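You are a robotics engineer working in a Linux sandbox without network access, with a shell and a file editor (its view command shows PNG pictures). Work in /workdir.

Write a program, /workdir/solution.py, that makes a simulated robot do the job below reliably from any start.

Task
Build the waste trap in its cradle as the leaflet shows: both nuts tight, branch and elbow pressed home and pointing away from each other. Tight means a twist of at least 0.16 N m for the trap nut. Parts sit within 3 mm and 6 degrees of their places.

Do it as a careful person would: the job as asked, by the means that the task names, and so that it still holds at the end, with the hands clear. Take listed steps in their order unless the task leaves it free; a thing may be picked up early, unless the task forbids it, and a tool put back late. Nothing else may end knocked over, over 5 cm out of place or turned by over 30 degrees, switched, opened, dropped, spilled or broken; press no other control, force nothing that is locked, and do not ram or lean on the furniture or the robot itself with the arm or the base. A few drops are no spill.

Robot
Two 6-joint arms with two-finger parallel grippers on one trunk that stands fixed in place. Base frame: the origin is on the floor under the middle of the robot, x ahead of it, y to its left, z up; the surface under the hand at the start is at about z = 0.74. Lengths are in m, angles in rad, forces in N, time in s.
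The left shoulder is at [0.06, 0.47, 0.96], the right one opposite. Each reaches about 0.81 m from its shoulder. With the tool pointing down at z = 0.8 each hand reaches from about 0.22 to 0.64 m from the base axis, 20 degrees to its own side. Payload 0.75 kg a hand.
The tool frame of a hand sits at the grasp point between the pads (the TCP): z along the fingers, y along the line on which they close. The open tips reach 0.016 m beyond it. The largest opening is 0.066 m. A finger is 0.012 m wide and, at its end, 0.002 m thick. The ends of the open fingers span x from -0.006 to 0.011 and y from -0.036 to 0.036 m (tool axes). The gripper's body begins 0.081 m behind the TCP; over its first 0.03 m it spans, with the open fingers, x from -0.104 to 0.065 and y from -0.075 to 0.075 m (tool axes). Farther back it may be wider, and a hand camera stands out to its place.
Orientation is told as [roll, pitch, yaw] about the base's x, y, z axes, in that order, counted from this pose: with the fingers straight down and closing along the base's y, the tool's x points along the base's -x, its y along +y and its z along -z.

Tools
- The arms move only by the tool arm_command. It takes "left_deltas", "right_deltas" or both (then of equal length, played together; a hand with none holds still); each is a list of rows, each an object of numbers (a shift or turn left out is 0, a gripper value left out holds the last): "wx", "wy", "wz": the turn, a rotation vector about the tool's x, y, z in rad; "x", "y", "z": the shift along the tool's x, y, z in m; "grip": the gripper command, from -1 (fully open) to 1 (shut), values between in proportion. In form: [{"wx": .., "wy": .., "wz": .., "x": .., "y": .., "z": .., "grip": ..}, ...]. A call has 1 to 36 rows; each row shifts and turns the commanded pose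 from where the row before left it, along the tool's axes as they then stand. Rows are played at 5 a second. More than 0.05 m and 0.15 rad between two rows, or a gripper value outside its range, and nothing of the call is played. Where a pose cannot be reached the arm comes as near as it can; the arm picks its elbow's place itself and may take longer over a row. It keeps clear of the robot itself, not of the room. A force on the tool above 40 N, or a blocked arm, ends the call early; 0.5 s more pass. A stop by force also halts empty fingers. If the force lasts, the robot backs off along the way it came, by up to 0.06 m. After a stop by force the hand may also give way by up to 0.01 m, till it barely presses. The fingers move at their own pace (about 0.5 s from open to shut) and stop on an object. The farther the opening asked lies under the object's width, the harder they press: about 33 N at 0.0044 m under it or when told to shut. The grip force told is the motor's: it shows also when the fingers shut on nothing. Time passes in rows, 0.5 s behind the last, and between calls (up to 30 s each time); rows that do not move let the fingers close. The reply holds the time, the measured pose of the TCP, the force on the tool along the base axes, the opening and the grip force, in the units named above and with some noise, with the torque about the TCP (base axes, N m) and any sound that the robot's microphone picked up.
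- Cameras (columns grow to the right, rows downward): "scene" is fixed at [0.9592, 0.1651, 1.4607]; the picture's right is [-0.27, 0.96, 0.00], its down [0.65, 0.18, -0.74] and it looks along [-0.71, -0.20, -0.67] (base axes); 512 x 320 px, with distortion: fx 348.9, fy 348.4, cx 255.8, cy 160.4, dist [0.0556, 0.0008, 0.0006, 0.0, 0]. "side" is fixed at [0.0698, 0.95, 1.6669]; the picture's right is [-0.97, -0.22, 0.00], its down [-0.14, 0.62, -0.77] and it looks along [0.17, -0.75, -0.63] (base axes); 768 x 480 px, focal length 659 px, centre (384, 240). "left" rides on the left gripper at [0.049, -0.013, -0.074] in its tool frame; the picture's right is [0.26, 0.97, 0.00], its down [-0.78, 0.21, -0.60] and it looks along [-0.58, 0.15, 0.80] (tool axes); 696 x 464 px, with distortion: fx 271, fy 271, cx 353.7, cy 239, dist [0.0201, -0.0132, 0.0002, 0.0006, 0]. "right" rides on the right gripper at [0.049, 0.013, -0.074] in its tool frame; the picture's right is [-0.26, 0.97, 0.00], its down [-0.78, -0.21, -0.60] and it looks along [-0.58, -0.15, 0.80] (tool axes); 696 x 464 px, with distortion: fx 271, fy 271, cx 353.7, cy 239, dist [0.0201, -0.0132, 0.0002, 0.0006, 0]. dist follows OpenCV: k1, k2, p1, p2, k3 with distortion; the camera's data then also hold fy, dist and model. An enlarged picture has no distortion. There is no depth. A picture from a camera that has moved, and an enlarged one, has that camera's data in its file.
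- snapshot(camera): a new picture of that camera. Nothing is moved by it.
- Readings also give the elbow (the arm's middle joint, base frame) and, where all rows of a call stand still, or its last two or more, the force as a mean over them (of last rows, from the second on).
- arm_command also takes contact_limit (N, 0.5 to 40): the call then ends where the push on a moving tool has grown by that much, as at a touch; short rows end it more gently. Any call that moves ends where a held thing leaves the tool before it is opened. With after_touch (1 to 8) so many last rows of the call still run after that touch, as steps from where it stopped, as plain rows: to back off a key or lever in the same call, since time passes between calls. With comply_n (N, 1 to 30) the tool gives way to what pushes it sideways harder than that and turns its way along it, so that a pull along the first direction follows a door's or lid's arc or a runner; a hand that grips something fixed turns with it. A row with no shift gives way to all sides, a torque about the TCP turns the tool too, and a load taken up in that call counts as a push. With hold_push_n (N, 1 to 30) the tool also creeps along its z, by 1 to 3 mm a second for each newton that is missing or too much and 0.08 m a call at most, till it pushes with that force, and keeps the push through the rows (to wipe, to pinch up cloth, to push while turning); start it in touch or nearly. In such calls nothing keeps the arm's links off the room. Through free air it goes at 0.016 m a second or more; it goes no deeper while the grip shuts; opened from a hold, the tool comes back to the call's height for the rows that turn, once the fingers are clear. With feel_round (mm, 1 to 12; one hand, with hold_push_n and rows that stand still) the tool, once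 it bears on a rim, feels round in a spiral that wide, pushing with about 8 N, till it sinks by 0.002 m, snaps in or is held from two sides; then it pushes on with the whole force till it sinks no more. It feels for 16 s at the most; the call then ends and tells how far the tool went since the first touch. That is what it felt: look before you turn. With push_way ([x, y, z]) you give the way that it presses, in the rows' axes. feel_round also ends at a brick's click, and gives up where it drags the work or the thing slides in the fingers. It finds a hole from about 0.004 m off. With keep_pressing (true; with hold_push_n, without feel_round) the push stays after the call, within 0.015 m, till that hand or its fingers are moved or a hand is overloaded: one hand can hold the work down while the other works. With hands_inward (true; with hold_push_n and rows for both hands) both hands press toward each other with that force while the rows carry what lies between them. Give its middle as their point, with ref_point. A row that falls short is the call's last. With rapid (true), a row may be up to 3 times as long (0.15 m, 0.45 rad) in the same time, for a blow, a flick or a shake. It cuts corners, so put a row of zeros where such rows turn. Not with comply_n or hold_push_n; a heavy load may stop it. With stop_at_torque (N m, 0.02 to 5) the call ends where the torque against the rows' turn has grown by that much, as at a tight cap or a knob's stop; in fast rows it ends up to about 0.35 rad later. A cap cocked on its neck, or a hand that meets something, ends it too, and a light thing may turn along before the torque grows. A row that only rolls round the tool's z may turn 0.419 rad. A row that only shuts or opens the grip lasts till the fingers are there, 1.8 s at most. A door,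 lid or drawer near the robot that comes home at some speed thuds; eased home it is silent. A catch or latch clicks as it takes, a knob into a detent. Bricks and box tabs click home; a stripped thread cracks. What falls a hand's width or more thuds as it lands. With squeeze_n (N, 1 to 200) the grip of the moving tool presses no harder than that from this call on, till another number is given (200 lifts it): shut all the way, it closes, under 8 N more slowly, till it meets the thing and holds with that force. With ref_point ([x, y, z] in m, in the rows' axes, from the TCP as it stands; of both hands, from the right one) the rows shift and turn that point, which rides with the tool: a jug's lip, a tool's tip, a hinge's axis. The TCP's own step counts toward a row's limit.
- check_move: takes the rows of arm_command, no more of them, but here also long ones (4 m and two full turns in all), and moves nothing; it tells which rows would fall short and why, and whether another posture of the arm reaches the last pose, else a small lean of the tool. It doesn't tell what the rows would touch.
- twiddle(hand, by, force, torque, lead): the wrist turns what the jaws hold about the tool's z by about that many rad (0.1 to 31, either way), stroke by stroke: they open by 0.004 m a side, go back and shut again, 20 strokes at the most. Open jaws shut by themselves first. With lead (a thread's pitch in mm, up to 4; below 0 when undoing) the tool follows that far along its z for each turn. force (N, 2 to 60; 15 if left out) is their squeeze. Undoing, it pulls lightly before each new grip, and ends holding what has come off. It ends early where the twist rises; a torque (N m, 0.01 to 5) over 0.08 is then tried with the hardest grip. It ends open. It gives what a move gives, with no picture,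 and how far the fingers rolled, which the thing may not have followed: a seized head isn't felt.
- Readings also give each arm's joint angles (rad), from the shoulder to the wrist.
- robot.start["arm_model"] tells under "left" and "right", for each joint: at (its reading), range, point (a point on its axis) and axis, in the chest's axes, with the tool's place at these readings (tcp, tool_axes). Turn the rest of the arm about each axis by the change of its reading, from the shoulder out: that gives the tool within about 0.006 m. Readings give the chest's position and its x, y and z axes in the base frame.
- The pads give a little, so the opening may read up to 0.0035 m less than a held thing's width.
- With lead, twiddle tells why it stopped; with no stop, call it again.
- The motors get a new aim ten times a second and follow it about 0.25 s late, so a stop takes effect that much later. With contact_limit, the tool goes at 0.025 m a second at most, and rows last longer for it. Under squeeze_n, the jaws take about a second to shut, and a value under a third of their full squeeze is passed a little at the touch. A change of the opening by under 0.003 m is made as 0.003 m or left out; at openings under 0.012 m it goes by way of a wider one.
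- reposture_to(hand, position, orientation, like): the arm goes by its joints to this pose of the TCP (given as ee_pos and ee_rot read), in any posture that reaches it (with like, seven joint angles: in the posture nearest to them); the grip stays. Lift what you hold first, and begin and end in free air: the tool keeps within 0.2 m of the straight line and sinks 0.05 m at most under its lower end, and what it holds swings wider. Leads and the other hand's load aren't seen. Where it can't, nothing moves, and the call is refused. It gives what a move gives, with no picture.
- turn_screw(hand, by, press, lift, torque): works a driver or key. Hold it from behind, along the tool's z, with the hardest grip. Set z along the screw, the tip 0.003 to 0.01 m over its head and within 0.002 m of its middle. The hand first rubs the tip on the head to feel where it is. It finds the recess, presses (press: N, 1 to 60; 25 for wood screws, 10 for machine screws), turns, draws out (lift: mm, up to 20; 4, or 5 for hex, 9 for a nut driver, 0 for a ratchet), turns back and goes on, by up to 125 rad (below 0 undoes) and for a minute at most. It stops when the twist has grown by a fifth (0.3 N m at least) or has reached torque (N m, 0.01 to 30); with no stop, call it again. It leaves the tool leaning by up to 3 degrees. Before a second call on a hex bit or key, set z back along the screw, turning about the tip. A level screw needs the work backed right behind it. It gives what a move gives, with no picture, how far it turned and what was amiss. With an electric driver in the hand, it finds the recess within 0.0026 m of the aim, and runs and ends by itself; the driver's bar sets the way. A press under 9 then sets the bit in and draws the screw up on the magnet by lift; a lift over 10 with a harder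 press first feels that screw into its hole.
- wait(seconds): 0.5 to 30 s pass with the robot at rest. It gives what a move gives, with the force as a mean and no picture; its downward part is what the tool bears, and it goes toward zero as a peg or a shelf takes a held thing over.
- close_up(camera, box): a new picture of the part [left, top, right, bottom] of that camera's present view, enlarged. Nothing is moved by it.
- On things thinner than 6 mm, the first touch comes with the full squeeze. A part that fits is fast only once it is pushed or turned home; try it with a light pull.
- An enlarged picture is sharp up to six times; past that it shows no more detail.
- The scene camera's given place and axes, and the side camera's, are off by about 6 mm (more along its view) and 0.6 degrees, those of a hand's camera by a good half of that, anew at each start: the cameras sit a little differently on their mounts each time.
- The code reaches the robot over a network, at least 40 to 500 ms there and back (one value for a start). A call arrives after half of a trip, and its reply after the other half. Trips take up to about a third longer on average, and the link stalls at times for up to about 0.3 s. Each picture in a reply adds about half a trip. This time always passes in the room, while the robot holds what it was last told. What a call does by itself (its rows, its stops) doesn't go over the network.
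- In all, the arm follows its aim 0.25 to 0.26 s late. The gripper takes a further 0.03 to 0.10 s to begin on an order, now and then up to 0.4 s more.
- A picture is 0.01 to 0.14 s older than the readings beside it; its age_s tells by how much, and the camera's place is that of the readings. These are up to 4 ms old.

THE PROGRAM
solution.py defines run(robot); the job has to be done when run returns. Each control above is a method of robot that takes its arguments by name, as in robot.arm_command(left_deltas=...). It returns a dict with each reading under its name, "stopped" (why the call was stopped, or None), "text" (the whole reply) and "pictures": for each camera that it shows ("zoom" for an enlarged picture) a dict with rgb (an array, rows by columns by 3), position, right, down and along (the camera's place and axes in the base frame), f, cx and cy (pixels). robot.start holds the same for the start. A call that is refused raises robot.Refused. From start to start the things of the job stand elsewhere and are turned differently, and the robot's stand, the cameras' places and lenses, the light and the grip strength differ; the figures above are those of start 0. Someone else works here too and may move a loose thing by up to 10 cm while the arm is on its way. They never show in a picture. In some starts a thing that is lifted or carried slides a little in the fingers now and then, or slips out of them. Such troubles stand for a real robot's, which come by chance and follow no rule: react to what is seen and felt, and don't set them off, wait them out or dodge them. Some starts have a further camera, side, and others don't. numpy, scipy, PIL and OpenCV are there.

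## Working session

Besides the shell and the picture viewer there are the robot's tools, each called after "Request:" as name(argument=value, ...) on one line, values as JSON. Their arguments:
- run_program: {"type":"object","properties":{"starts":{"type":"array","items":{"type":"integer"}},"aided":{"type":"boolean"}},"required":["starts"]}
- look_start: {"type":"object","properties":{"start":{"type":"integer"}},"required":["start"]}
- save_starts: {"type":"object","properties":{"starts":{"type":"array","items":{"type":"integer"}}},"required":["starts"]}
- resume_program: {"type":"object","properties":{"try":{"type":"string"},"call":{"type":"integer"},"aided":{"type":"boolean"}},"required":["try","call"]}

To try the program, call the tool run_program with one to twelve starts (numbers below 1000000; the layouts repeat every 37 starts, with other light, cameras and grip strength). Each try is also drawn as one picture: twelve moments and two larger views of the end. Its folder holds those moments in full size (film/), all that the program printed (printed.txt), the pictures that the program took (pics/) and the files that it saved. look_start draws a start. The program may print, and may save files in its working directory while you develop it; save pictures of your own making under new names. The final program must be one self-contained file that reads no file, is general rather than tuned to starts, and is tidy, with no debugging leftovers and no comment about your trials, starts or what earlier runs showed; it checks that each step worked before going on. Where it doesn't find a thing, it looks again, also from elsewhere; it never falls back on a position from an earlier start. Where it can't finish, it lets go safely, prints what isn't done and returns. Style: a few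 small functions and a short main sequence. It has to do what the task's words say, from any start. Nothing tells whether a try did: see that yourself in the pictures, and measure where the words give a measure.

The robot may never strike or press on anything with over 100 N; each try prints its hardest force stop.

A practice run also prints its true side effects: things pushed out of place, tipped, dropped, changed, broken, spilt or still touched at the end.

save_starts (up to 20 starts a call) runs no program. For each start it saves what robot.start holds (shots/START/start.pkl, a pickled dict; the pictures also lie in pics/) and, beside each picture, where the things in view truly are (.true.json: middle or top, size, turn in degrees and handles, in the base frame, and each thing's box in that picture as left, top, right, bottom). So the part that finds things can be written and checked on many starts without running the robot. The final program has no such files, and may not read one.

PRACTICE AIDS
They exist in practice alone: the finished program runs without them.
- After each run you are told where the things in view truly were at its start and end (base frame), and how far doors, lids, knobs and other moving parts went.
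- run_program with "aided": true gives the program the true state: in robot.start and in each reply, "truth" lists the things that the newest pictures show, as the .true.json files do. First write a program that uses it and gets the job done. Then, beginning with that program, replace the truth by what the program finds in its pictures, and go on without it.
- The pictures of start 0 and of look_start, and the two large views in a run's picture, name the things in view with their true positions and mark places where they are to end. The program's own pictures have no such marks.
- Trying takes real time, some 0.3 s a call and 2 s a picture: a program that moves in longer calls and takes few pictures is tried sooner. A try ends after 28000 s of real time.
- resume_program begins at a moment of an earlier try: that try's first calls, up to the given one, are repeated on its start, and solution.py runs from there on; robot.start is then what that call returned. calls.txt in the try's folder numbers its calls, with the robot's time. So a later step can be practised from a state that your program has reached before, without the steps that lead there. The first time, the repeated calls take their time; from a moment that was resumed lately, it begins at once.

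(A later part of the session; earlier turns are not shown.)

```bash
cd /workdir && cat src/00_geometry.py src/10_shapes.py src/20_vision.py
```

```text
"""Builds the waste trap: pipes, washers, nuts, appliance branch and outlet elbow.

Every part is a dimensioned model that is fitted to the edges in the hand cameras' pictures.
A part is found, gripped in a way that also suits its seat, guided onto the seat by sight,
pushed or screwed home, and then looked at again before the next step begins.
"""
import collections
import contextlib
import functools
import itertools

import cv2
import numpy as np
from numpy.linalg import inv, norm
from scipy import ndimage
from scipy.optimize import least_squares
from scipy.spatial.transform import Rotation

MM = 1e-3
DEG = np.pi / 180
X, Y, Z = np.eye(3)


class Trouble(Exception):
    """A step did not work out."""


# ---------------------------------------------------------------- geometry (poses are 4 x 4)

def unit(v):
    v = np.asarray(v, float)
    return v / (norm(v, axis=-1, keepdims=True) + 1e-12)


def pose(R=np.eye(3), p=(0, 0, 0)):
    R, p = np.asarray(R, float), np.asarray(p, float)
    T = np.zeros(np.broadcast_shapes(R.shape[:-2], p.shape[:-1]) + (4, 4))
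    T[..., :3, :3], T[..., :3, 3], T[..., 3, 3] = R, p, 1
    return T


def shift(p):
    return pose(p=p)


def turn(axis, angle):
    """Pose turned about an axis through the origin; the angle may be an array."""
    K = np.cross(np.eye(3), unit(axis))
    angle = np.asarray(angle, float)[..., None, None]
    return pose(np.eye(3) + np.sin(angle) * K + (1 - np.cos(angle)) * K @ K)


def spin(vector):
    return turn(vector, norm(vector))


def apply(T, points):
    points = np.asarray(points, float)
    origin = T[..., :3, 3] if points.ndim == 1 else T[..., None, :3, 3]
    return points @ np.swapaxes(T[..., :3, :3], -1, -2) + origin


def rotvec(T):
    return Rotation.from_matrix(T[..., :3, :3]).as_rotvec()


def about(point, T):
    """The turn T, made about a point instead of the origin."""
    return shift(point) @ T @ shift(-np.asarray(point))


def swing(a, b):
    """The smallest turn that takes direction a to direction b."""
    axis = np.cross(a, b)
    return turn(axis if norm(axis) > 1e-9 else np.cross(a, [.6, .8, .1]), angle_between(a, b))


def angle_between(a, b):
    return np.arctan2(norm(np.cross(a, b), axis=-1), (np.asarray(a) * b).sum(-1))


def wrap(angle):
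    return (angle + np.pi) % (2 * np.pi) - np.pi


def box_distance(points, low, high):
    d = np.maximum(np.subtract(low, points), points - np.asarray(high))
    return norm(np.maximum(d, 0), axis=-1) + np.minimum(d.max(-1), 0)

# ---------------------------------------------------------------- shapes

class Shape:
    """A solid made of lathed pieces: (profile of (radius, height), origin, axis, with rims?), in mm."""

    def __init__(self, *pieces):
        self.pieces = pieces
        rims, bands = [], []
        for profile, origin, axis, with_rims in pieces:
            T, corners = shift(np.multiply(origin, MM)) @ swing(Z, axis), np.multiply(profile, MM)
            sides = np.roll(corners, -1, 0) - corners
            normals = unit(sides[:, ::-1] * [1, -1])
            for (r, h), side, before, normal in zip(corners, sides, np.roll(normals, 1, 0), normals):
                if with_rims and r > 0 and before[0] * normal[1] - before[1] * normal[0] > .45:
                    out = (T @ turn(Z, np.linspace(0, 2 * np.pi, int(np.pi * r / MM), endpoint=False)))[:, :3, 0]
                    n = unit(before + normal)
                    rims.append(np.c_[apply(T, h * Z) + r * out, np.cross(axis, out), n[0] * out + n[1] * T[:3, 2]])
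                count = round(norm(side) / (2 * MM)) if normal[0] > .8 else 0
                for part in (np.arange(count) + .5) / max(count, 1):
                    bands.append(np.r_[apply(T, (h + part * side[1]) * Z), axis, r + part * side[0], normal])
        self.rims, self.bands = np.vstack(rims), np.array(bands)
        spread = self.bands[:, 6:7] * np.sqrt(np.maximum(1 - self.bands[:, 3:6] ** 2, 0))
        extent = np.vstack([self.rims[:, :3], self.bands[:, :3] + spread, self.bands[:, :3] - spread])
        self.low, self.high = extent.min(0) - 4 * MM, extent.max(0) + 4 * MM
        self.middle, self.radius = (self.low + self.high) / 2, norm(self.high - self.low) / 2

    def solid(self):
        """Occupancy on a grid of millimetres."""
        grid = np.stack(np.meshgrid(*map(np.arange, self.low / MM, self.high / MM), indexing="ij"), -1)
        solid = np.zeros(grid.shape[:3], bool)
        for profile, origin, axis, _ in self.pieces:
            section = cv2.fillPoly(np.zeros((1000, 200), np.uint8), [np.int32(np.add(profile, [0, 100]) * 4)], 1)
            h = (grid - origin) @ np.asarray(axis, float)
            r = np.sqrt(np.maximum(((grid - origin) ** 2).sum(-1) - h * h, 0))
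            solid |= section[np.int32(4 * h + 400.5).clip(0, 999), np.int32(4 * r + .5).clip(0, 199)] > 0
        return solid

    def field(self):
        return (ndimage.distance_transform_edt(~self.solid) - ndimage.distance_transform_edt(self.solid)) * MM

    def skin(self):
        """Points spread over the surface."""
        cells = np.argwhere(self.solid & ~ndimage.binary_erosion(self.solid))
        return self.low + MM * cells[np.unique(cells // 5, axis=0, return_index=True)[1]]

    def cell(self, points):
        index = np.clip(np.int32((points - self.low) / MM + .5), 0, np.subtract(self.solid.shape, 1))
        return index[..., 0], index[..., 1], index[..., 2]

    def distance(self, points):
        return self.field[self.cell(points)] + np.maximum(box_distance(points, self.low, self.high), 0)

    def hides(self, points, eye):
        """Whether the solid lies between the points and the eye."""
        way = unit(eye - points)
        first = np.maximum(((self.middle - points) * way).sum(1) - self.radius, 0)
        steps = first[:, None, None] + np.arange(0, 2 * self.radius, 1.5 * MM)[:, None]
        return self.solid[self.cell(points[:, None] + steps * way[:, None])].any(1)

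    def edges(self, eye):
        """Points, tangents and normals along the rims and outlines that can be seen from the eye."""
        centre, axis, r, out, up = np.split(self.bands, [3, 6, 7, 8], axis=1)
        h = ((eye - centre) * axis).sum(1, keepdims=True)
        across = eye - centre - h * axis
        cos = (r * out - h * up) / (out * norm(across, axis=1, keepdims=True) + 1e-9)
        edges = [self.rims]
        for side in (1, -1):
            e = cos * unit(across) + side * np.sqrt(np.maximum(1 - cos * cos, 0)) * np.cross(axis, unit(across))
            edges.append(np.c_[centre + r * e, out * axis - up * e, out * e + up * axis][np.abs(cos[:, 0]) < .97])
        edges = np.vstack(edges)
        return edges[~self.hides(edges[:, :3] + 1.1 * MM * edges[:, 6:], eye)]


def lathe(profile, origin=(0, 0, 0), axis=Z, with_rims=True):
    return profile, origin, axis, with_rims


def pipe_shape(length):
    return Shape(lathe([(16.8, 0), (19.2, 0), (20, 1), (20, length - 1), (19.2, length), (16.8, length)]))


def elbow_shape():
    disc = [(0, -2.8), (22.2, -2.8), (22.2, 2.8), (0, 2.8)]
    arc = [lathe(disc, (26.2 * (1 - np.cos(a)), 0, 20 + 26.2 * np.sin(a)), (np.sin(a), 0, np.cos(a)), False)
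           for a in (np.arange(12) + .5) * np.pi / 24]
    outlet = lathe([(21.3, 26.2), (24.1, 26.2), (24.1, 44.2), (21.3, 44.2)], (0, 0, 46.2), X)
    return Shape(lathe(SOCKET + [(21.3, 20.1)]), outlet, *arc)


def spigot_shape():
    barbs = [corner for h in (43.8, 51.5, 59.3) for corner in ((7.8, h - 2.5), (8.8, h))]
    place = (0, 0, 23.2), (np.cos(30 * DEG), 0, .5)
    return Shape(lathe([(0, 27), (9.7, 27), *barbs, (7.2, 63), (0, 63)], *place, False),
                 lathe([(5, 61), (6.8, 61), (6.8, 64.3), (5, 64.3)], *place))


SOCKET = [(21.3, 0), (24.1, 0), (24.1, 2.2), (25.15, 3), (25.15, 8), (24.1, 9), (24.1, 20.1)]
MOUTH = [(21.05, 0), (21.05, -30), (17.2, -30), (17.2, -36), (0, -36), (0, -38), (27, -38), (27, -30), (23.45, -30),
         (23.45, 0)]
BEND = Shape(lathe(MOUTH, (0, 45, 0)), lathe(MOUTH, (0, -45, 0)))
LONG_PIPE, SHORT_PIPE = pipe_shape(105), pipe_shape(72)
WASHER = Shape(lathe([(21, 0), (24, 0), (24, 7), (21, 7), (20.4, 6), (20.4, 1)]))
NUT = Shape(lathe([(24.7, 0), (27.6, 0), (27.6, 23), (21.3, 23), (20.35, 21.8), (20.35, 19.5), (24.7, 19.5)]))
BARREL = Shape(lathe(SOCKET + [(22.9, 20.1), (22.9, 52.8), (26, 52.8), (26, 63), (25, 64), (19.8, 64), (18.8, 63),
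                               (18.8, 22), (21.3, 22)]))
SPIGOT = spigot_shape()
BRANCH = Shape(*BARREL.pieces, *SPIGOT.pieces)
ELBOW = elbow_shape()
ENDS_SWAPPED = about([.0262, 0, .02], turn([-1, 0, 1], np.pi))


class Thing:
    """A shape at a pose."""

    def __init__(self, shape, at):
        self.shape, self.at = shape, at

    @property
    def middle(self):
        return apply(self.at, self.shape.middle)

    @property
    def skin(self):
        return apply(self.at, self.shape.skin)

    def distance(self, points):
        return self.shape.distance(apply(inv(self.at), points))


# ---------------------------------------------------------------- fitting shapes to pictures

def blueness(rgb):
    _, g, b = cv2.split(cv2.GaussianBlur(np.float32(rgb), (0, 0), 1.2))
    return np.log((b + 3) / (g + 3))


class View:
    """A picture without distortion, taken from the camera pose `at`; `tint` is the board's blueness."""

    def __init__(self, picture, at, blind=(), tint=-1):
        self.rgb, self.at, self.eye, self.tint = picture["rgb"], at, at[:3, 3], tint
        self.f, self.centre = picture["f"], np.array([picture["cx"], picture["cy"]]) - .5
        self.free = np.ones(self.rgb.shape[:2], np.uint8)
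        for points in blind:
            cv2.fillConvexPoly(self.free, self.hull(points), 0)
        self.free[:4] = self.free[-4:] = self.free[:, :4] = self.free[:, -4:] = 0

    def contrast(self):
        """Squared relative gradient with its angle doubled, so that both signs of an edge agree."""
        r, g, b = cv2.split(cv2.GaussianBlur(np.float32(self.rgb), (0, 0), 1.2))
        layers = np.dstack([(r + g + b) / 3, 1.2 * (b - g), 1.2 * (g - r)])
        light = cv2.GaussianBlur(cv2.dilate(layers[..., 0], np.ones((11, 11))), (0, 0), 2) + 10
        slope = (cv2.Sobel(layers, -1, 1, 0) + 1j * cv2.Sobel(layers, -1, 0, 1)) / 8
        doubled = (slope * slope).sum(2) / light ** 2
        return cv2.GaussianBlur(np.float32(np.dstack([doubled.real, doubled.imag])), (0, 0), .8)

    def paleness(self):
        """About 0 on the board, 0.8 on white and grey things, and well over 1 on blue ones."""
        return (1 - blueness(self.rgb) / self.tint) * self.free

    def pale(self):
        light = cv2.GaussianBlur(self.rgb.max(2), (0, 0), 1.2)
        return (self.paleness > .45) & (light > .27 * np.percentile(light, 90))

    def red(self):
        r, g, _ = cv2.split(cv2.GaussianBlur(np.float32(self.rgb), (0, 0), 1.2))
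        return np.uint8((r - g) / (r + g + 12) > .36) & self.free

    @functools.lru_cache(4)
    def edges(self, red):
        """The contrast, or only that of red things."""
        return self.contrast * cv2.dilate(self.red, np.ones((7, 7)))[..., None] if red else self.contrast

    def project(self, points):
        local = apply(inv(self.at), points)
        return self.f * local[..., :2] / np.maximum(local[..., 2:], MM) + self.centre

    def hull(self, points):
        return cv2.convexHull(np.int32(self.project(points).clip(-2e4, 2e4)))

    def ray(self, pixels):
        flat = (np.asarray(pixels) - self.centre) / self.f
        return unit(np.concatenate([flat, np.ones_like(flat[..., :1])], -1) @ self.at[:3, :3].T)

    def ground(self, pixels, height):
        """Where the rays through pixels come down to a height."""
        ray = self.ray(pixels)
        return self.eye + ray * ((height - self.eye[2]) / np.minimum(ray[..., 2], -.01))[..., None]

    def cover(self, thing, margin=0):
        """The pixels that a thing takes up."""
        mask, scale = np.zeros_like(self.free), self.scale(thing.middle)
        if scale < self.f / .02:
            for pixel in np.int32(self.project(thing.skin).clip(-999, 2e3)).tolist():
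                cv2.circle(mask, pixel, int((2.5 * MM + margin) * scale + .5), 1, -1)
        return mask

    def scale(self, point):
        """Pixels per metre at a point."""
        return self.f / max(apply(inv(self.at), point)[2], MM)

    def sample(self, image, points):
        u, v = np.moveaxis(np.int32(self.project(points).clip(0, np.subtract(image.shape[1::-1], 1)) + .5), -1, 0)
        return image[v, u]

    def visible(self, thing, others=()):
        """Edge points and tangents of a thing, in its own frame, that nothing hides."""
        edges = thing.shape.edges(apply(inv(thing.at), self.eye))
        edges = edges[self.sample(self.free, apply(thing.at, edges[:, :3])) > 0]
        for other in others:
            lifted = apply(inv(other.at) @ thing.at, edges[:, :3] + 1.1 * MM * edges[:, 6:])
            edges = edges[~other.shape.hides(lifted, apply(inv(other.at), self.eye))]
        return edges[:, :3], edges[:, 3:6]

    def nearest_edges(self, thing, points, tangents, width):
        """Normals in the picture, pixels along them to the nearest edge, and the trust in each."""
        pixels = self.project(apply(thing.at, points))
        normal = unit(self.project(apply(thing.at, points + 1e-4 * tangents)) - pixels)[:, ::-1] * [1, -1]
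        steps = np.linspace(-3 * width, 3 * width, max(13, int(6 * width) | 1))
        probes = np.float32(pixels[:, None] + steps[:, None] * normal[:, None])
        doubled = cv2.remap(self.edges(thing.shape is WASHER), probes[..., 0], probes[..., 1], cv2.INTER_LINEAR)
        nu, nv = normal[:, :1], normal[:, 1:]
        strength = np.sqrt(np.maximum(doubled[..., 0] * (nu * nu - nv * nv) + doubled[..., 1] * 2 * nu * nv, 0))
        a, b, c = strength[:, :-2], strength[:, 1:-1], strength[:, 2:]
        peak = (b >= a) & (b > c)
        offset = peak * (steps[1:-1] + (steps[1] - steps[0]) * .5 * (a - c) / np.minimum(a - 2 * b + c, -1e-9))
        trust = peak * b * b / (b * b + .012 ** 2) * np.exp(-.5 * (offset / width) ** 2)
        best = np.arange(len(points)), trust.argmax(1)
        return normal, offset[best], trust[best]

    def fit(self, thing, others=(), widths=(2.5, 1.6, 1, .6, .4), freedom=(.02, .3)):
        """The thing moved onto the picture's edges, and the share of its edges that were found."""
        shape, T = thing.shape, thing.at
        stiffness = np.diag(np.repeat(freedom, 3) ** -2.)
        for width in np.maximum(np.multiply(widths, MM * self.scale(thing.middle)), 1.2):
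            local, tangents = self.visible(Thing(shape, T), others)
            if len(local) < 25:
                return thing, 0.
            for _ in range(3):
                points, middle = apply(T, local), apply(T, shape.middle)
                normal, offset, trust = self.nearest_edges(Thing(shape, T), local, tangents, width)
                seen = apply(inv(self.at), points)
                slope = np.c_[normal, -(normal * seen[:, :2]).sum(1) / seen[:, 2]] * self.f / seen[:, 2:]
                slope = slope @ self.at[:3, :3].T
                J = np.c_[slope, np.cross(points - middle, slope)]
                weighted = J.T * trust / (2 * width) ** 2
                back = np.r_[thing.middle - middle, rotvec(thing.at @ inv(T))]
                step = np.linalg.solve(weighted @ J + stiffness, weighted @ offset + stiffness @ back)
                T = shift(step[:3]) @ about(middle, spin(step[3:])) @ T
        cells = self.project(points) // (2 * MM * self.scale(middle)) @ [1, 1000]
        _, cell, crowd = np.unique(cells, return_inverse=True, return_counts=True)
        return Thing(shape, T), np.average(trust, weights=1 / crowd[cell])

    def slide(self, thing, span, others=(), spins=(0,)):
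        """For turns of the thing about the line of sight: its best place within span, with a score."""
        cell = 1.5 * MM * self.scale(thing.middle)
        field = self.coarse(round(cell, 1), thing.shape is WASHER)
        local, tangents = self.visible(thing, others)
        found, reach = [], int(span / (1.5 * MM))
        for angle in spins if len(local) >= 25 else ():
            T = about(thing.middle, turn(thing.middle - self.eye, angle)) @ thing.at
            pixels = self.project(apply(T, local))
            tu, tv = (self.project(apply(T, local + 1e-4 * tangents)) - pixels).T
            weight = np.hypot(tu, tv) / np.hypot(tu, tv).max()
            cells = np.int32(((pixels + .5) / round(cell, 1)).clip(-30, np.subtract(field.shape[1::-1], 211))) + 120
            low, high = cells.min(0), cells.max(0) + 1
            kernel = np.zeros((*(high - low)[::-1], 2), np.float32)
            doubled = -weight * np.exp(2j * np.arctan2(tv, tu))
            np.add.at(kernel, tuple((cells - low).T[::-1]), np.c_[doubled.real, doubled.imag])
            window = field[low[1] - reach:high[1] + reach, low[0] - reach:high[0] + reach]
            _, score, _, place = cv2.minMaxLoc(cv2.matchTemplate(window, kernel, cv2.TM_CCORR))
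            moved = shift(self.at[:3, :2] @ np.subtract(place, reach) * 1.5 * MM) @ T
            found.append((Thing(thing.shape, moved), score / weight.sum() ** .7))
        return found

    @functools.lru_cache(8)
    def coarse(self, cell, red):
        """Edge directions in cells of so many pixels, with a wide empty border."""
        size = norm(self.edges(red), axis=2, keepdims=True)
        field = cv2.GaussianBlur(self.edges(red) / (size + .015 ** 2) * self.free[..., None], (0, 0), cell)
        return np.pad(cv2.resize(field, None, fx=1 / cell, fy=1 / cell), ((120, 120), (120, 120), (0, 0)))

    def track(self, thing, others=(), span=.03):
        """Like fit, for a thing whose place is known only within span."""
        best = self.fit(thing, others)
        for depth in (0, -.5, .5) if best[1] < .8 else ():
            moved = Thing(thing.shape, shift(depth * span * unit(thing.middle - self.eye)) @ thing.at)
            for guess, _ in best_of(self.slide(moved, span, others, (0, -.07, .07)), 1):
                best = max(best, self.refine(guess, others), key=lambda result: result[1] - .03 * (result is not best))
        return best

    def refine(self, thing, others=()):
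        """Like fit, from a rougher guess."""
        return self.fit(self.fit(thing, others, (4, 2.5, 1.6))[0], others)

    def orient(self, thing, others=()):
        """Like fit, but also finds where a branch has its spigot, and which end of an elbow is the socket."""
        if thing.shape is BRANCH:
            barrel = self.fit(Thing(BARREL, thing.at), others)[0]
            poses, bare = barrel.at @ turn(Z, np.arange(0, 360, 2) * DEG), ~self.pale & (self.cover(barrel) == 0)
            merits = [self.backing(Thing(SPIGOT, at), [barrel, *others], bare) for at in poses]
            merits[0] += 4
            return self.fit(Thing(BRANCH, poses[np.argmax(merits)]), others)
        result = self.fit(thing, others)
        if thing.shape is ELBOW:
            swapped = self.refine(Thing(ELBOW, result[0].at @ ENDS_SWAPPED), others)
            return swapped if swapped[1] > result[1] + .015 else result
        return result

    def backing(self, thing, others, bare):
        """How much speaks for a thing at its very pose: edges found, less those missed or on bare board."""
        points, tangents = self.visible(thing, others)
        if not len(points):
            return 0
        trust = self.nearest_edges(thing, points, tangents, max(MM * self.scale(thing.middle), 1.2))[2]
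        inside = apply(thing.at, (points + thing.shape.middle) / 2)
        return (trust - .35 - .5 * self.sample(bare, inside)).sum()

    def share(self, thing, others=()):
        """How much of a thing nothing hides."""
        edges = len(self.visible(thing, others)[0]) / len(thing.shape.edges(apply(inv(thing.at), self.eye)))
        return min(edges, self.sample(self.free, thing.skin).mean())


def best_of(results, count):
    return sorted(results, key=lambda result: -result[1])[:count]
```

```bash
cd /workdir && cat src/30_kinematics.py src/40_arm.py src/50_bench.py
```

```text
# ---------------------------------------------------------------- kinematics

TOOL_DOWN = pose(np.diag([-1., 1., -1.]))
FLANGE = pose(np.c_[-Z, Y, X])
MOVING = [0, 1, 3, 4, 5, 6]


class Kinematics:
    """Joint angles are: swing, shoulder and elbow pitch, forearm roll, wrist pitch, tool roll."""

    def __init__(self, model, chest):
        point = np.array(model["point"])[MOVING] + chest
        tool = pose(Rotation.from_matrix(np.transpose(model["tool_axes"])).as_matrix(), np.add(model["tcp"], chest))
        self.shoulder = point[1]
        self.upper, self.fore, self.hand = norm(np.diff([*point[[1, 2, 4]], tool[:3, 3]], axis=0), axis=1)
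        q = self.solve(tool)[0]
        self.sign = np.sign((self.jacobian(q)[3:].T * np.array(model["axis"])[MOVING]).sum(1))
        self.zero = np.array(model["at"])[MOVING] - self.sign * q
        self.limits = np.sort((np.array(model["range"])[MOVING].T - self.zero) * self.sign, axis=0)

    def links(self, q):
        """Frames of the six joints and of the tool."""
        frames, T = [], shift(self.shoulder)
        for i, (axis, length) in enumerate(zip((Z, Y, Y, X, Y, X), (0, self.upper, self.fore, 0, 0, self.hand))):
            frames.append(T @ turn(axis, q[..., i]))
            T = frames[-1] @ shift(X * length)
        return frames + [T @ FLANGE]

    def tool(self, q):
        return self.links(q)[-1]

    def jacobian(self, q):
        *frames, tool = self.links(q)
        axes = np.array([T[:3, k] for T, k in zip(frames, (2, 1, 1, 0, 1, 0))])
        return np.c_[np.cross(axes, tool[:3, 3] - np.array(frames)[:, :3, 3]), axes].T

    def solve(self, T, wrist=1):
        """Joint angles for tool poses, with the wrist bent down (1) or up (-1), and the reach to spare."""
        w = T[..., :3, 3] - self.hand * T[..., :3, 2] - self.shoulder
        d = norm(w, axis=-1)
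        elbow = np.arccos(np.clip((d * d - self.upper ** 2 - self.fore ** 2) / (2 * self.upper * self.fore), -1, 1))
        lift = np.arctan2(self.fore * np.sin(elbow), self.upper + self.fore * np.cos(elbow))
        heading, pitch = np.arctan2(w[..., 1], w[..., 0]), -np.arcsin(w[..., 2] / d) - lift
        W = inv(turn(Z, heading) @ turn(Y, pitch + elbow)) @ T @ inv(FLANGE)
        q = [heading, pitch, elbow, np.arctan2(wrist * W[..., 1, 0], -wrist * W[..., 2, 0]),
             wrist * np.arccos(np.clip(W[..., 0, 0], -1, 1)), np.arctan2(wrist * W[..., 0, 1], wrist * W[..., 0, 2])]
        return np.stack(q, -1), self.upper + self.fore - d

    def ease(self, T, wrist=1):
        """How freely the arm reaches tool poses: 0 at its limits, 1 and more with room to spare."""
        q, spare = self.solve(T, wrist)
        room = np.minimum(q - self.limits[0], self.limits[1] - q)
        return np.min([spare / .025, room[..., 1] / .1, room[..., 2:].min(-1) / .25, (wrist * q[..., 4] - .2) / .25], axis=0)

# ---------------------------------------------------------------- one arm

TICK = 1.6e-3
OPEN = .066
STIFFNESS = np.array([43, 265, 227, 10.4, 37, 10.4])
LEAD = np.array([[2, -4, 3, 2, 2, 3], [-2, -40, -9, -2, -6, -3]]) * 1e-3
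LEAD_SPREAD = np.array([3, 18, 6, 4, 5, 6]) * 1e-3
FINGER = np.array([(16, 0, 8.5, 2), (-6, -4, 13.5, 9.5), (-48, -24, 26, 22), (-81, -24, 26, 22)]) * MM
HOUSING = [((-35, -75, -135), (35, 75, -81)), ((-108, -25, -150), (-35, 25, -85)),
           ((33, -33, -100), (66, 33, -60)), ((-40, -40, -260), (40, 40, -135))]


def finger_points(gap, heights, spread=0):
    """Points along the edges of both fingers, in the tool frame."""
    low, high, thick = (np.interp(heights, FINGER[::-1, 0], column[::-1]) for column in FINGER.T[1:])
    points = np.vstack([np.c_[x, gap / 2 + y, heights] for x in (low - spread, (low + high) / 2, high + spread)
                        for y in (0 * thick - spread, thick + spread)])
    return np.array([points, points * [1, -1, 1]])


def box_points(low, high, step=20):
    grid = np.stack(np.meshgrid(*[np.linspace(a, b, (b - a) // step + 2) for a, b in zip(low, high)]), -1)
    return grid[((grid == low) | (grid == high)).any(-1)] * MM


def hand_points(gap):
    fingers = finger_points(gap, np.array([16, 8, 0, -10, -22, -35, -48, -64]) * MM)
    return np.vstack([*fingers, *(box_points(*box) for box in HOUSING)])


class Arm:
    """Moves an arm exactly in spite of its soft joints, and takes pictures with its camera."""

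    def __init__(self, robot, name):
        self.robot, self.name = robot, name
        self.kin = Kinematics(robot.start["arm_model"][name], robot.start["chest position"])
        self.note(robot.start)
        picture = robot.start["pictures"][name]
        axes = np.transpose([picture[key] for key in ("right", "down", "along")])
        self.mount = inv(self.kin.tool(self.q)) @ pose(Rotation.from_matrix(axes).as_matrix(), picture["position"])
        self.lens = {key: picture[key] for key in ("f", "cx", "cy", "rgb")}
        self.tint = np.percentile(blueness(picture["rgb"])[picture["rgb"][..., 1] > 50], 20)
        self.lead, self.bias = LEAD.copy(), np.zeros(6)
        self.aim, self.nudged, self.load = self.q, None, None

    def note(self, reply):
        self.q = (np.array(reply[self.name + "_joint angles"])[MOVING] - self.kin.zero) * self.kin.sign
        self.gap = reply[self.name + "_finger_gap"]
        self.reply = reply

    @property
    def wrist(self):
        return 1 if self.q[4] >= 0 else -1

    @property
    def tool(self):
        return self.kin.tool(self.q + self.bias)

    def joints(self, T, wrist=None):
        return self.kin.solve(T, wrist or self.wrist)[0] - self.bias

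    def leading(self, start, q):
        """The aim that brings the joints from start to q against their friction."""
        return q + self.lead.mean(0) + np.sign(np.round((q - start) / TICK)) * (self.lead[0] - self.lead[1]) / 2

    def course(self, start, q):
        """The joint angles passed in a jump: each joint sticks till its aim leads enough."""
        aims = np.linspace(start, self.leading(start, q), int(np.abs(q - start).max() / .03) + 4)
        return np.clip(start, aims - self.lead[0], aims - self.lead[1])

    def jump(self, q, splits=3):
        """Goes to joint angles by the joints, in shorter hops if need be."""
        aim = self.leading(self.q, q)
        T, like = self.kin.tool(aim), np.insert(aim * self.kin.sign + self.kin.zero, 2, 0)
        angles = Rotation.from_matrix((T @ TOOL_DOWN)[:3, :3]).as_euler("xyz")
        try:
            self.note(self.robot.reposture_to(hand=self.name, position=T[:3, 3].tolist(), orientation=angles.tolist(),
                                              like=like.tolist()))
        except self.robot.Refused as refusal:
            log('REFUSED', refusal, T[:3, 3], q)
            if not splits:
                raise Trouble(f"the {self.name} arm can't go there: {refusal}")
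            self.jump((self.q + q) / 2, splits - 1)
            return self.jump(q, splits - 1)
        self.aim = aim
        if self.reply["stopped"]:
            self.aim = self.q
            raise Trouble(self.reply["stopped"])

    def play(self, aims, **options):
        """Commands a series of joint angles. Tells whether all of them were played."""
        steps = []
        for a, b in zip([self.aim, *aims], aims):
            tools = self.kin.tool(np.linspace(a, b, 9))
            count = max(norm(np.diff(tools[:, :3, 3], axis=0), axis=1).max() / .04,
                        norm(rotvec(inv(tools[:-1]) @ tools[1:]), axis=1).max() / .13)
            steps += list(np.linspace(a, b, int(8 * count) + 2)[1:])
        for first in range(0, len(steps), 36):
            poses = self.kin.tool(np.array([self.aim, *steps[first:first + 36]]))
            rows = [dict(zip(("x", "y", "z", "wx", "wy", "wz"), map(float, [*T[:3, 3], *rotvec(T)])))
                    for T in inv(poses[:-1]) @ poses[1:]]
            self.command(rows, **options)
            self.aim = steps[first + len(rows) - 1]
            if self.reply["stopped"] or "out of reach" in self.reply["text"]:
                log('STOP', self.reply['stopped'], [l for l in self.reply['text'].split('\n') if not l.startswith(('left_', 'right_', 'chest', 't:'))])
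                self.relax()
                return False
        return True

    def command(self, rows, **options):
        try:
            self.note(self.robot.arm_command(**{self.name + "_deltas": rows}, **options))
        except self.robot.Refused as refusal:
            raise Trouble(f"the {self.name} arm refuses: {refusal}")

    def relax(self):
        """Aims at where the arm is, which ends any push."""
        reply = self.reply
        self.jump(self.q, 0)
        self.reply = reply

    def push(self, force, rows=12, **options):
        """Pushes straight down with a force."""
        self.command([{}] * rows, hold_push_n=force, push_way=(-self.tool[2, :3]).tolist(), **options)

    def glide(self, path, free=True, **options):
        """Follows joint angles, leading each joint by what friction holds back. Free moves tell how much."""
        before = last = self.q
        lead, way, aims = self.aim - self.q, np.zeros(6, int), []
        for q in path:
            moves = np.abs(q - last) > .6 * TICK
            way, last = np.where(moves, np.sign(q - last), way), np.where(moves, q, last)
            lead = np.where(way > 0, self.lead[0], np.where(way < 0, self.lead[1], lead))
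            aims.append(last + lead)
        done = self.play(aims + aims[-1:], **options)
        if done and free:
            lead, ways = self.aim - self.q, np.array([way > 0, way < 0])
            slid = (self.q - before) * way > 5 * TICK
            self.lead += .7 * (lead - self.lead) * (ways & (slid | ((lead - self.lead) * way > 0)))
            self.lead = np.clip(self.lead, LEAD - LEAD_SPREAD, LEAD + LEAD_SPREAD)
        return done

    def line(self, T, pace=.012):
        """Joint angles along the straight way to a tool pose."""
        start = self.tool
        way, twist = T[:3, 3] - start[:3, 3], rotvec(T @ inv(start))
        count = int(max(norm(way), .15 * norm(twist)) / pace) + 1
        parts = np.arange(1, count + 1) / count
        turned = turn(twist, parts * norm(twist))[:, :3, :3] @ start[:3, :3]
        return self.joints(pose(turned, start[:3, 3] + parts[:, None] * way))

    def nudge(self, T, point):
        """A small move toward a pose, exact for a point on the load. The sticky shoulder stays still."""
        change, J = T @ inv(self.tool), self.kin.jacobian(self.q + self.bias)
        J[:3] += np.cross(J[3:].T, point - self.tool[:3, 3]).T
        weights = np.array([1, 1, .6, .04, .04, .04])
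        miss = np.r_[apply(change, point) - point, rotvec(change)]
        step = np.linalg.lstsq(weights[:, None] * J * [1, 0, 1, 1, 1, 1], weights * miss)[0]
        slack = self.q + self.lead.mean(0)
        aim = step + np.where((np.abs(step) > TICK) & ((self.aim - slack) * step < 0), slack, self.aim)
        if self.aim is not self.nudged:
            aim[1] = slack[1]
        self.play([aim, aim])
        self.nudged = self.aim

    def grip(self, gap, **options):
        self.command([{"grip": float(np.clip(1 - 2 * gap / OPEN, -1, 1))}, {}], **options)

    def look(self, points=None, margin=.02, box=None):
        """An enlarged picture that shows the points, or else the box or the camera's whole view."""
        whole = np.array(self.lens["rgb"].shape[1::-1], float)
        if points is not None:
            lens = View(self.lens, self.tool @ self.mount)
            pixels, border = lens.project(points).clip(0, whole), margin * lens.scale(np.mean(points, 0))
            size = whole * np.clip(((np.ptp(pixels, axis=0) + 2 * border) / whole).max(), 1 / 6, 1)
            corner = np.clip((pixels.min(0) + pixels.max(0) - size) / 2, 0, whole - size)
            box = (*corner, *(corner + size))
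        picture = self.robot.close_up(camera=self.name, box=[int(v) for v in box or (0, 0, *whole)])["pictures"]["zoom"]
        return View(picture, self.tool @ self.mount, self.blind_spots(self.tool, self.gap), self.tint)

    @staticmethod
    def blind_spots(tool, gap):
        return [apply(tool, finger) for finger in finger_points(gap, [.017, -.006, -.048], 1.2 * MM)]

    def find_fingers(self, views):
        """Corrects the camera's place on the hand from the dark fingers in pictures of equal frame."""
        bright = np.max([cv2.GaussianBlur(view.rgb.max(2), (0, 0), 1) for view in views], axis=0)
        dark = bright < .42 * np.percentile(bright, 75)
        depth = ndimage.distance_transform_edt(~dark) - ndimage.distance_transform_edt(dark)
        depth = ndimage.gaussian_filter(depth - .5 * np.sign(depth), 1)
        lines = finger_points(self.gap, np.linspace(.0154, -.006, 8)).reshape(2, 6, 8, 3)
        edges = np.vstack([*lines[:, 0], *lines[:, 5], *lines[:, [2, 2, 2], 0]])
        view = views[0]

        def misfit(offset):
            pixels = view.project(apply(view.at @ inv(self.mount), edges - offset * MM))
            return np.r_[ndimage.map_coordinates(depth, pixels.T[::-1], order=1, mode="nearest"), offset / 4]

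        fits = [least_squares(misfit, guess, loss="soft_l1") for guess in 4 * np.r_[np.eye(3), -np.eye(3)]]
        best = min(fits, key=lambda fit: fit.cost)
        self.mount = shift(best.x * MM) @ self.mount
        log('fingers', best.x, best.cost)


# ---------------------------------------------------------------- the bench and moves across it

TABLE, BOARD, RIM = .74, .758, .863
PLATFORM = ((-1, -1, 0), (.17, 1, .833))
FIXTURES = np.array([[(-210, -350, -130), (130, 350, -105)], [(-41, -82, -130), (41, 82, -38)]]
                    + [[(-118, y - 32, -130), (-102, y + 32, -95)] for y in (-150, 150)]
                    + [[(35, y - 15, -130), (65, y + 15, -95)] for y in (-260, -170, 170, 260)]) * MM
PARTS = [LONG_PIPE, SHORT_PIPE, WASHER, WASHER, NUT, NUT, BRANCH, ELBOW]


class Bench:
    """What is known of the work: the bend in its cradle, the loose parts, those built in, and the newest."""

    def __init__(self, robot):
        self.arms = [Arm(robot, name) for name in ("left", "right")]
        self.bend = Thing(BEND, shift([.47, 0, RIM]))
        self.loose, self.built, self.newest, self.tried_grasps = [], [], [], []

    def things(self, *but):
        return [thing for thing in (self.bend, *self.loose, *self.built, *self.newest) if thing not in but]

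    def missing(self, *but):
        known = [thing.shape for thing in self.things(*but)]
        return [shape for shape in dict.fromkeys(PARTS) if known.count(shape) < PARTS.count(shape)]

    def bears(self, thing):
        """Whether a thing lies on the board or on the table."""
        ahead, across, _ = np.abs(apply(inv(self.bend.at), thing.middle))
        return ahead < .24 and across < .46 and TABLE - .012 < thing.skin[:, 2].min() < BOARD + .022

    @functools.lru_cache(1)
    def joined(self, *parts):
        """The bend and some parts on it, as one shape."""
        frames = [(thing.shape, inv(self.bend.at) @ thing.at) for thing in (self.bend, *parts)]
        return Shape(*[(profile, apply(T, np.multiply(origin, MM)) / MM, T[:3, :3] @ axis, with_rims)
                       for shape, T in frames for profile, origin, axis, with_rims in shape.pieces])

    def around(self, thing, *but):
        """The things that may hide a thing."""
        return [other for other in self.things(thing, *but) if norm(other.middle - thing.middle) < .16]

    def distance(self, points, skip=()):
        """From points to the nearest thing or fixture."""
        local = apply(inv(self.bend.at), points)
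        leaflet = np.maximum(.9 * (.19 - local[..., 0] + .5 * (points[..., 2] - TABLE)),
                             np.maximum(np.abs(local[..., 1]) - .3, points[..., 2] - 1.005))
        d = np.min([points[..., 2] - TABLE, box_distance(points, *PLATFORM), leaflet], axis=0)
        low = points[..., 2] < RIM
        d[low] = np.min([d[low]] + [box_distance(local[low], *box) for box in FIXTURES], axis=0)
        for thing in self.things(*skip):
            near = ((points - thing.middle) ** 2).sum(-1) < (thing.shape.radius + .04) ** 2
            d[near] = np.minimum(d[near], thing.distance(points[near]))
        return d

    def clearance(self, tools, points, skip=(), slack=0):
        """For tool poses: how far the points that ride on it stay from everything, less some slack for its body."""
        chunks, slack = np.array_split(tools, len(tools) // 400 + 1), slack * (-points[:, 2] / .06).clip(0, 1)
        return np.concatenate([(self.distance(apply(chunk, points), skip) - slack).min(-1) for chunk in chunks])

    def shaded(self, eyes, target, skip=()):
        """For camera places: whether things stand in the way to a point."""
        way = eyes - target
        points = target + unit(way)[:, None] * np.arange(.045, .16, .01)[:, None].clip(0, norm(way, axis=1)[:, None, None])
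        return self.distance(points, skip).min(1) < .012

    def travel(self, arm, q):
        """Takes an arm to joint angles on a clear way, after parking the other one."""
        for other in self.arms:
            if other is not arm and not is_parked(other):
                self.steer(other, parking(other))
        self.steer(arm, q)

    def steer(self, arm, q):
        points = np.vstack([hand_points(arm.gap), *([arm.load.skin] if arm.load else [])])
        routes = []
        for height in (0, .92, .97, 1.02, 1.07, 1.12, 1.17):
            corners = np.array([arm.q, *raised(arm, arm.q, height), *raised(arm, q, height)[::-1], q])
            tools = arm.kin.tool(np.concatenate([arm.course(a, b) for a, b in zip(corners, corners[1:])]) + arm.bias)
            room = self.clearance(tools, points)
            away = norm(tools[:, None, :3, 3] - tools[[0, -1], :3, 3], axis=-1)
            wanted = np.minimum((np.minimum(room[[0, -1]], .01) - .003 + .4 * away).min(1), .035)
            routes.append(((room - wanted).min(), corners))
            if routes[-1][0] >= 0:
                break
        if routes[-1][0] < 0: log('ROUTE', np.array([r[0] for r in routes]) * 1e3)
        for corner in max(routes, key=lambda route: route[0])[1][1:]:
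            arm.jump(corner)

    def nearest_arm(self, point):
        return min(self.arms, key=lambda arm: norm(arm.kin.shoulder - point))

    def viewpoint(self, arm, target, distance, tilt=10, swivel=0, roll=0):
        """Joint angles, near the wished tool angles, from which the camera sees a point past the fingers."""
        tilts, swivels, ranges = (a.ravel() for a in np.meshgrid(np.arange(-20, 61, 10), np.arange(-60, 61, 20),
                                                                 distance + np.arange(5) * .03))
        way = target - arm.kin.shoulder
        tools = turn(Z, np.arctan2(way[1], way[0]) + swivels * DEG) @ leaning(tilts * DEG) @ turn(Z, roll * DEG)
        sight = arm.mount[:3, 3] + ranges[:, None] * (arm.mount[:3, :3] @ unit([0, -.35, 1]))
        tools[:, :3, 3] = target - (tools[:, :3, :3] @ sight[..., None])[..., 0]
        fault = np.abs(tilts - tilt) / 10 + np.abs(swivels - swivel) / 20 + (ranges - distance) / .03
        fault += 100 * np.maximum(.8 - arm.kin.ease(tools), 0)
        fault += 6 * self.shaded(apply(tools, arm.mount[:3, 3]), target)
        fault += 2000 * np.maximum(.03 - self.clearance(tools, hand_points(OPEN)), 0)
        return arm.joints(tools[fault.argmin()], 1)


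def leaning(tilt):
    """The tool pointing down and, by the tilt, ahead."""
    return turn(Y, -tilt) @ TOOL_DOWN


def parking(arm):
    return arm.joints(shift(arm.kin.shoulder + [.27, 0, .12]) @ TOOL_DOWN, 1)


def is_parked(arm):
    return np.abs(arm.aim - parking(arm)).max() < .1


def raised(arm, q, height):
    """Joint angles on the way up to a height: straight up, and drawn in where the reach ends."""
    T, wrist = arm.kin.tool(q + arm.bias), 1 if q[4] >= 0 else -1
    rise = height - T[2, 3]
    if rise < .02:
        return []
    inward = unit((arm.kin.shoulder - T[:3, 3]) * [1, 1, 0])
    tools = shift(rise * Z + np.arange(0, .2, .01)[:, None] * inward) @ T
    above = arm.joints(tools[(arm.kin.solve(tools, wrist)[1] > .015).argmax()], wrist)
    return [np.clip(above, *(arm.kin.limits + [[.05], [-.05]]))]
```

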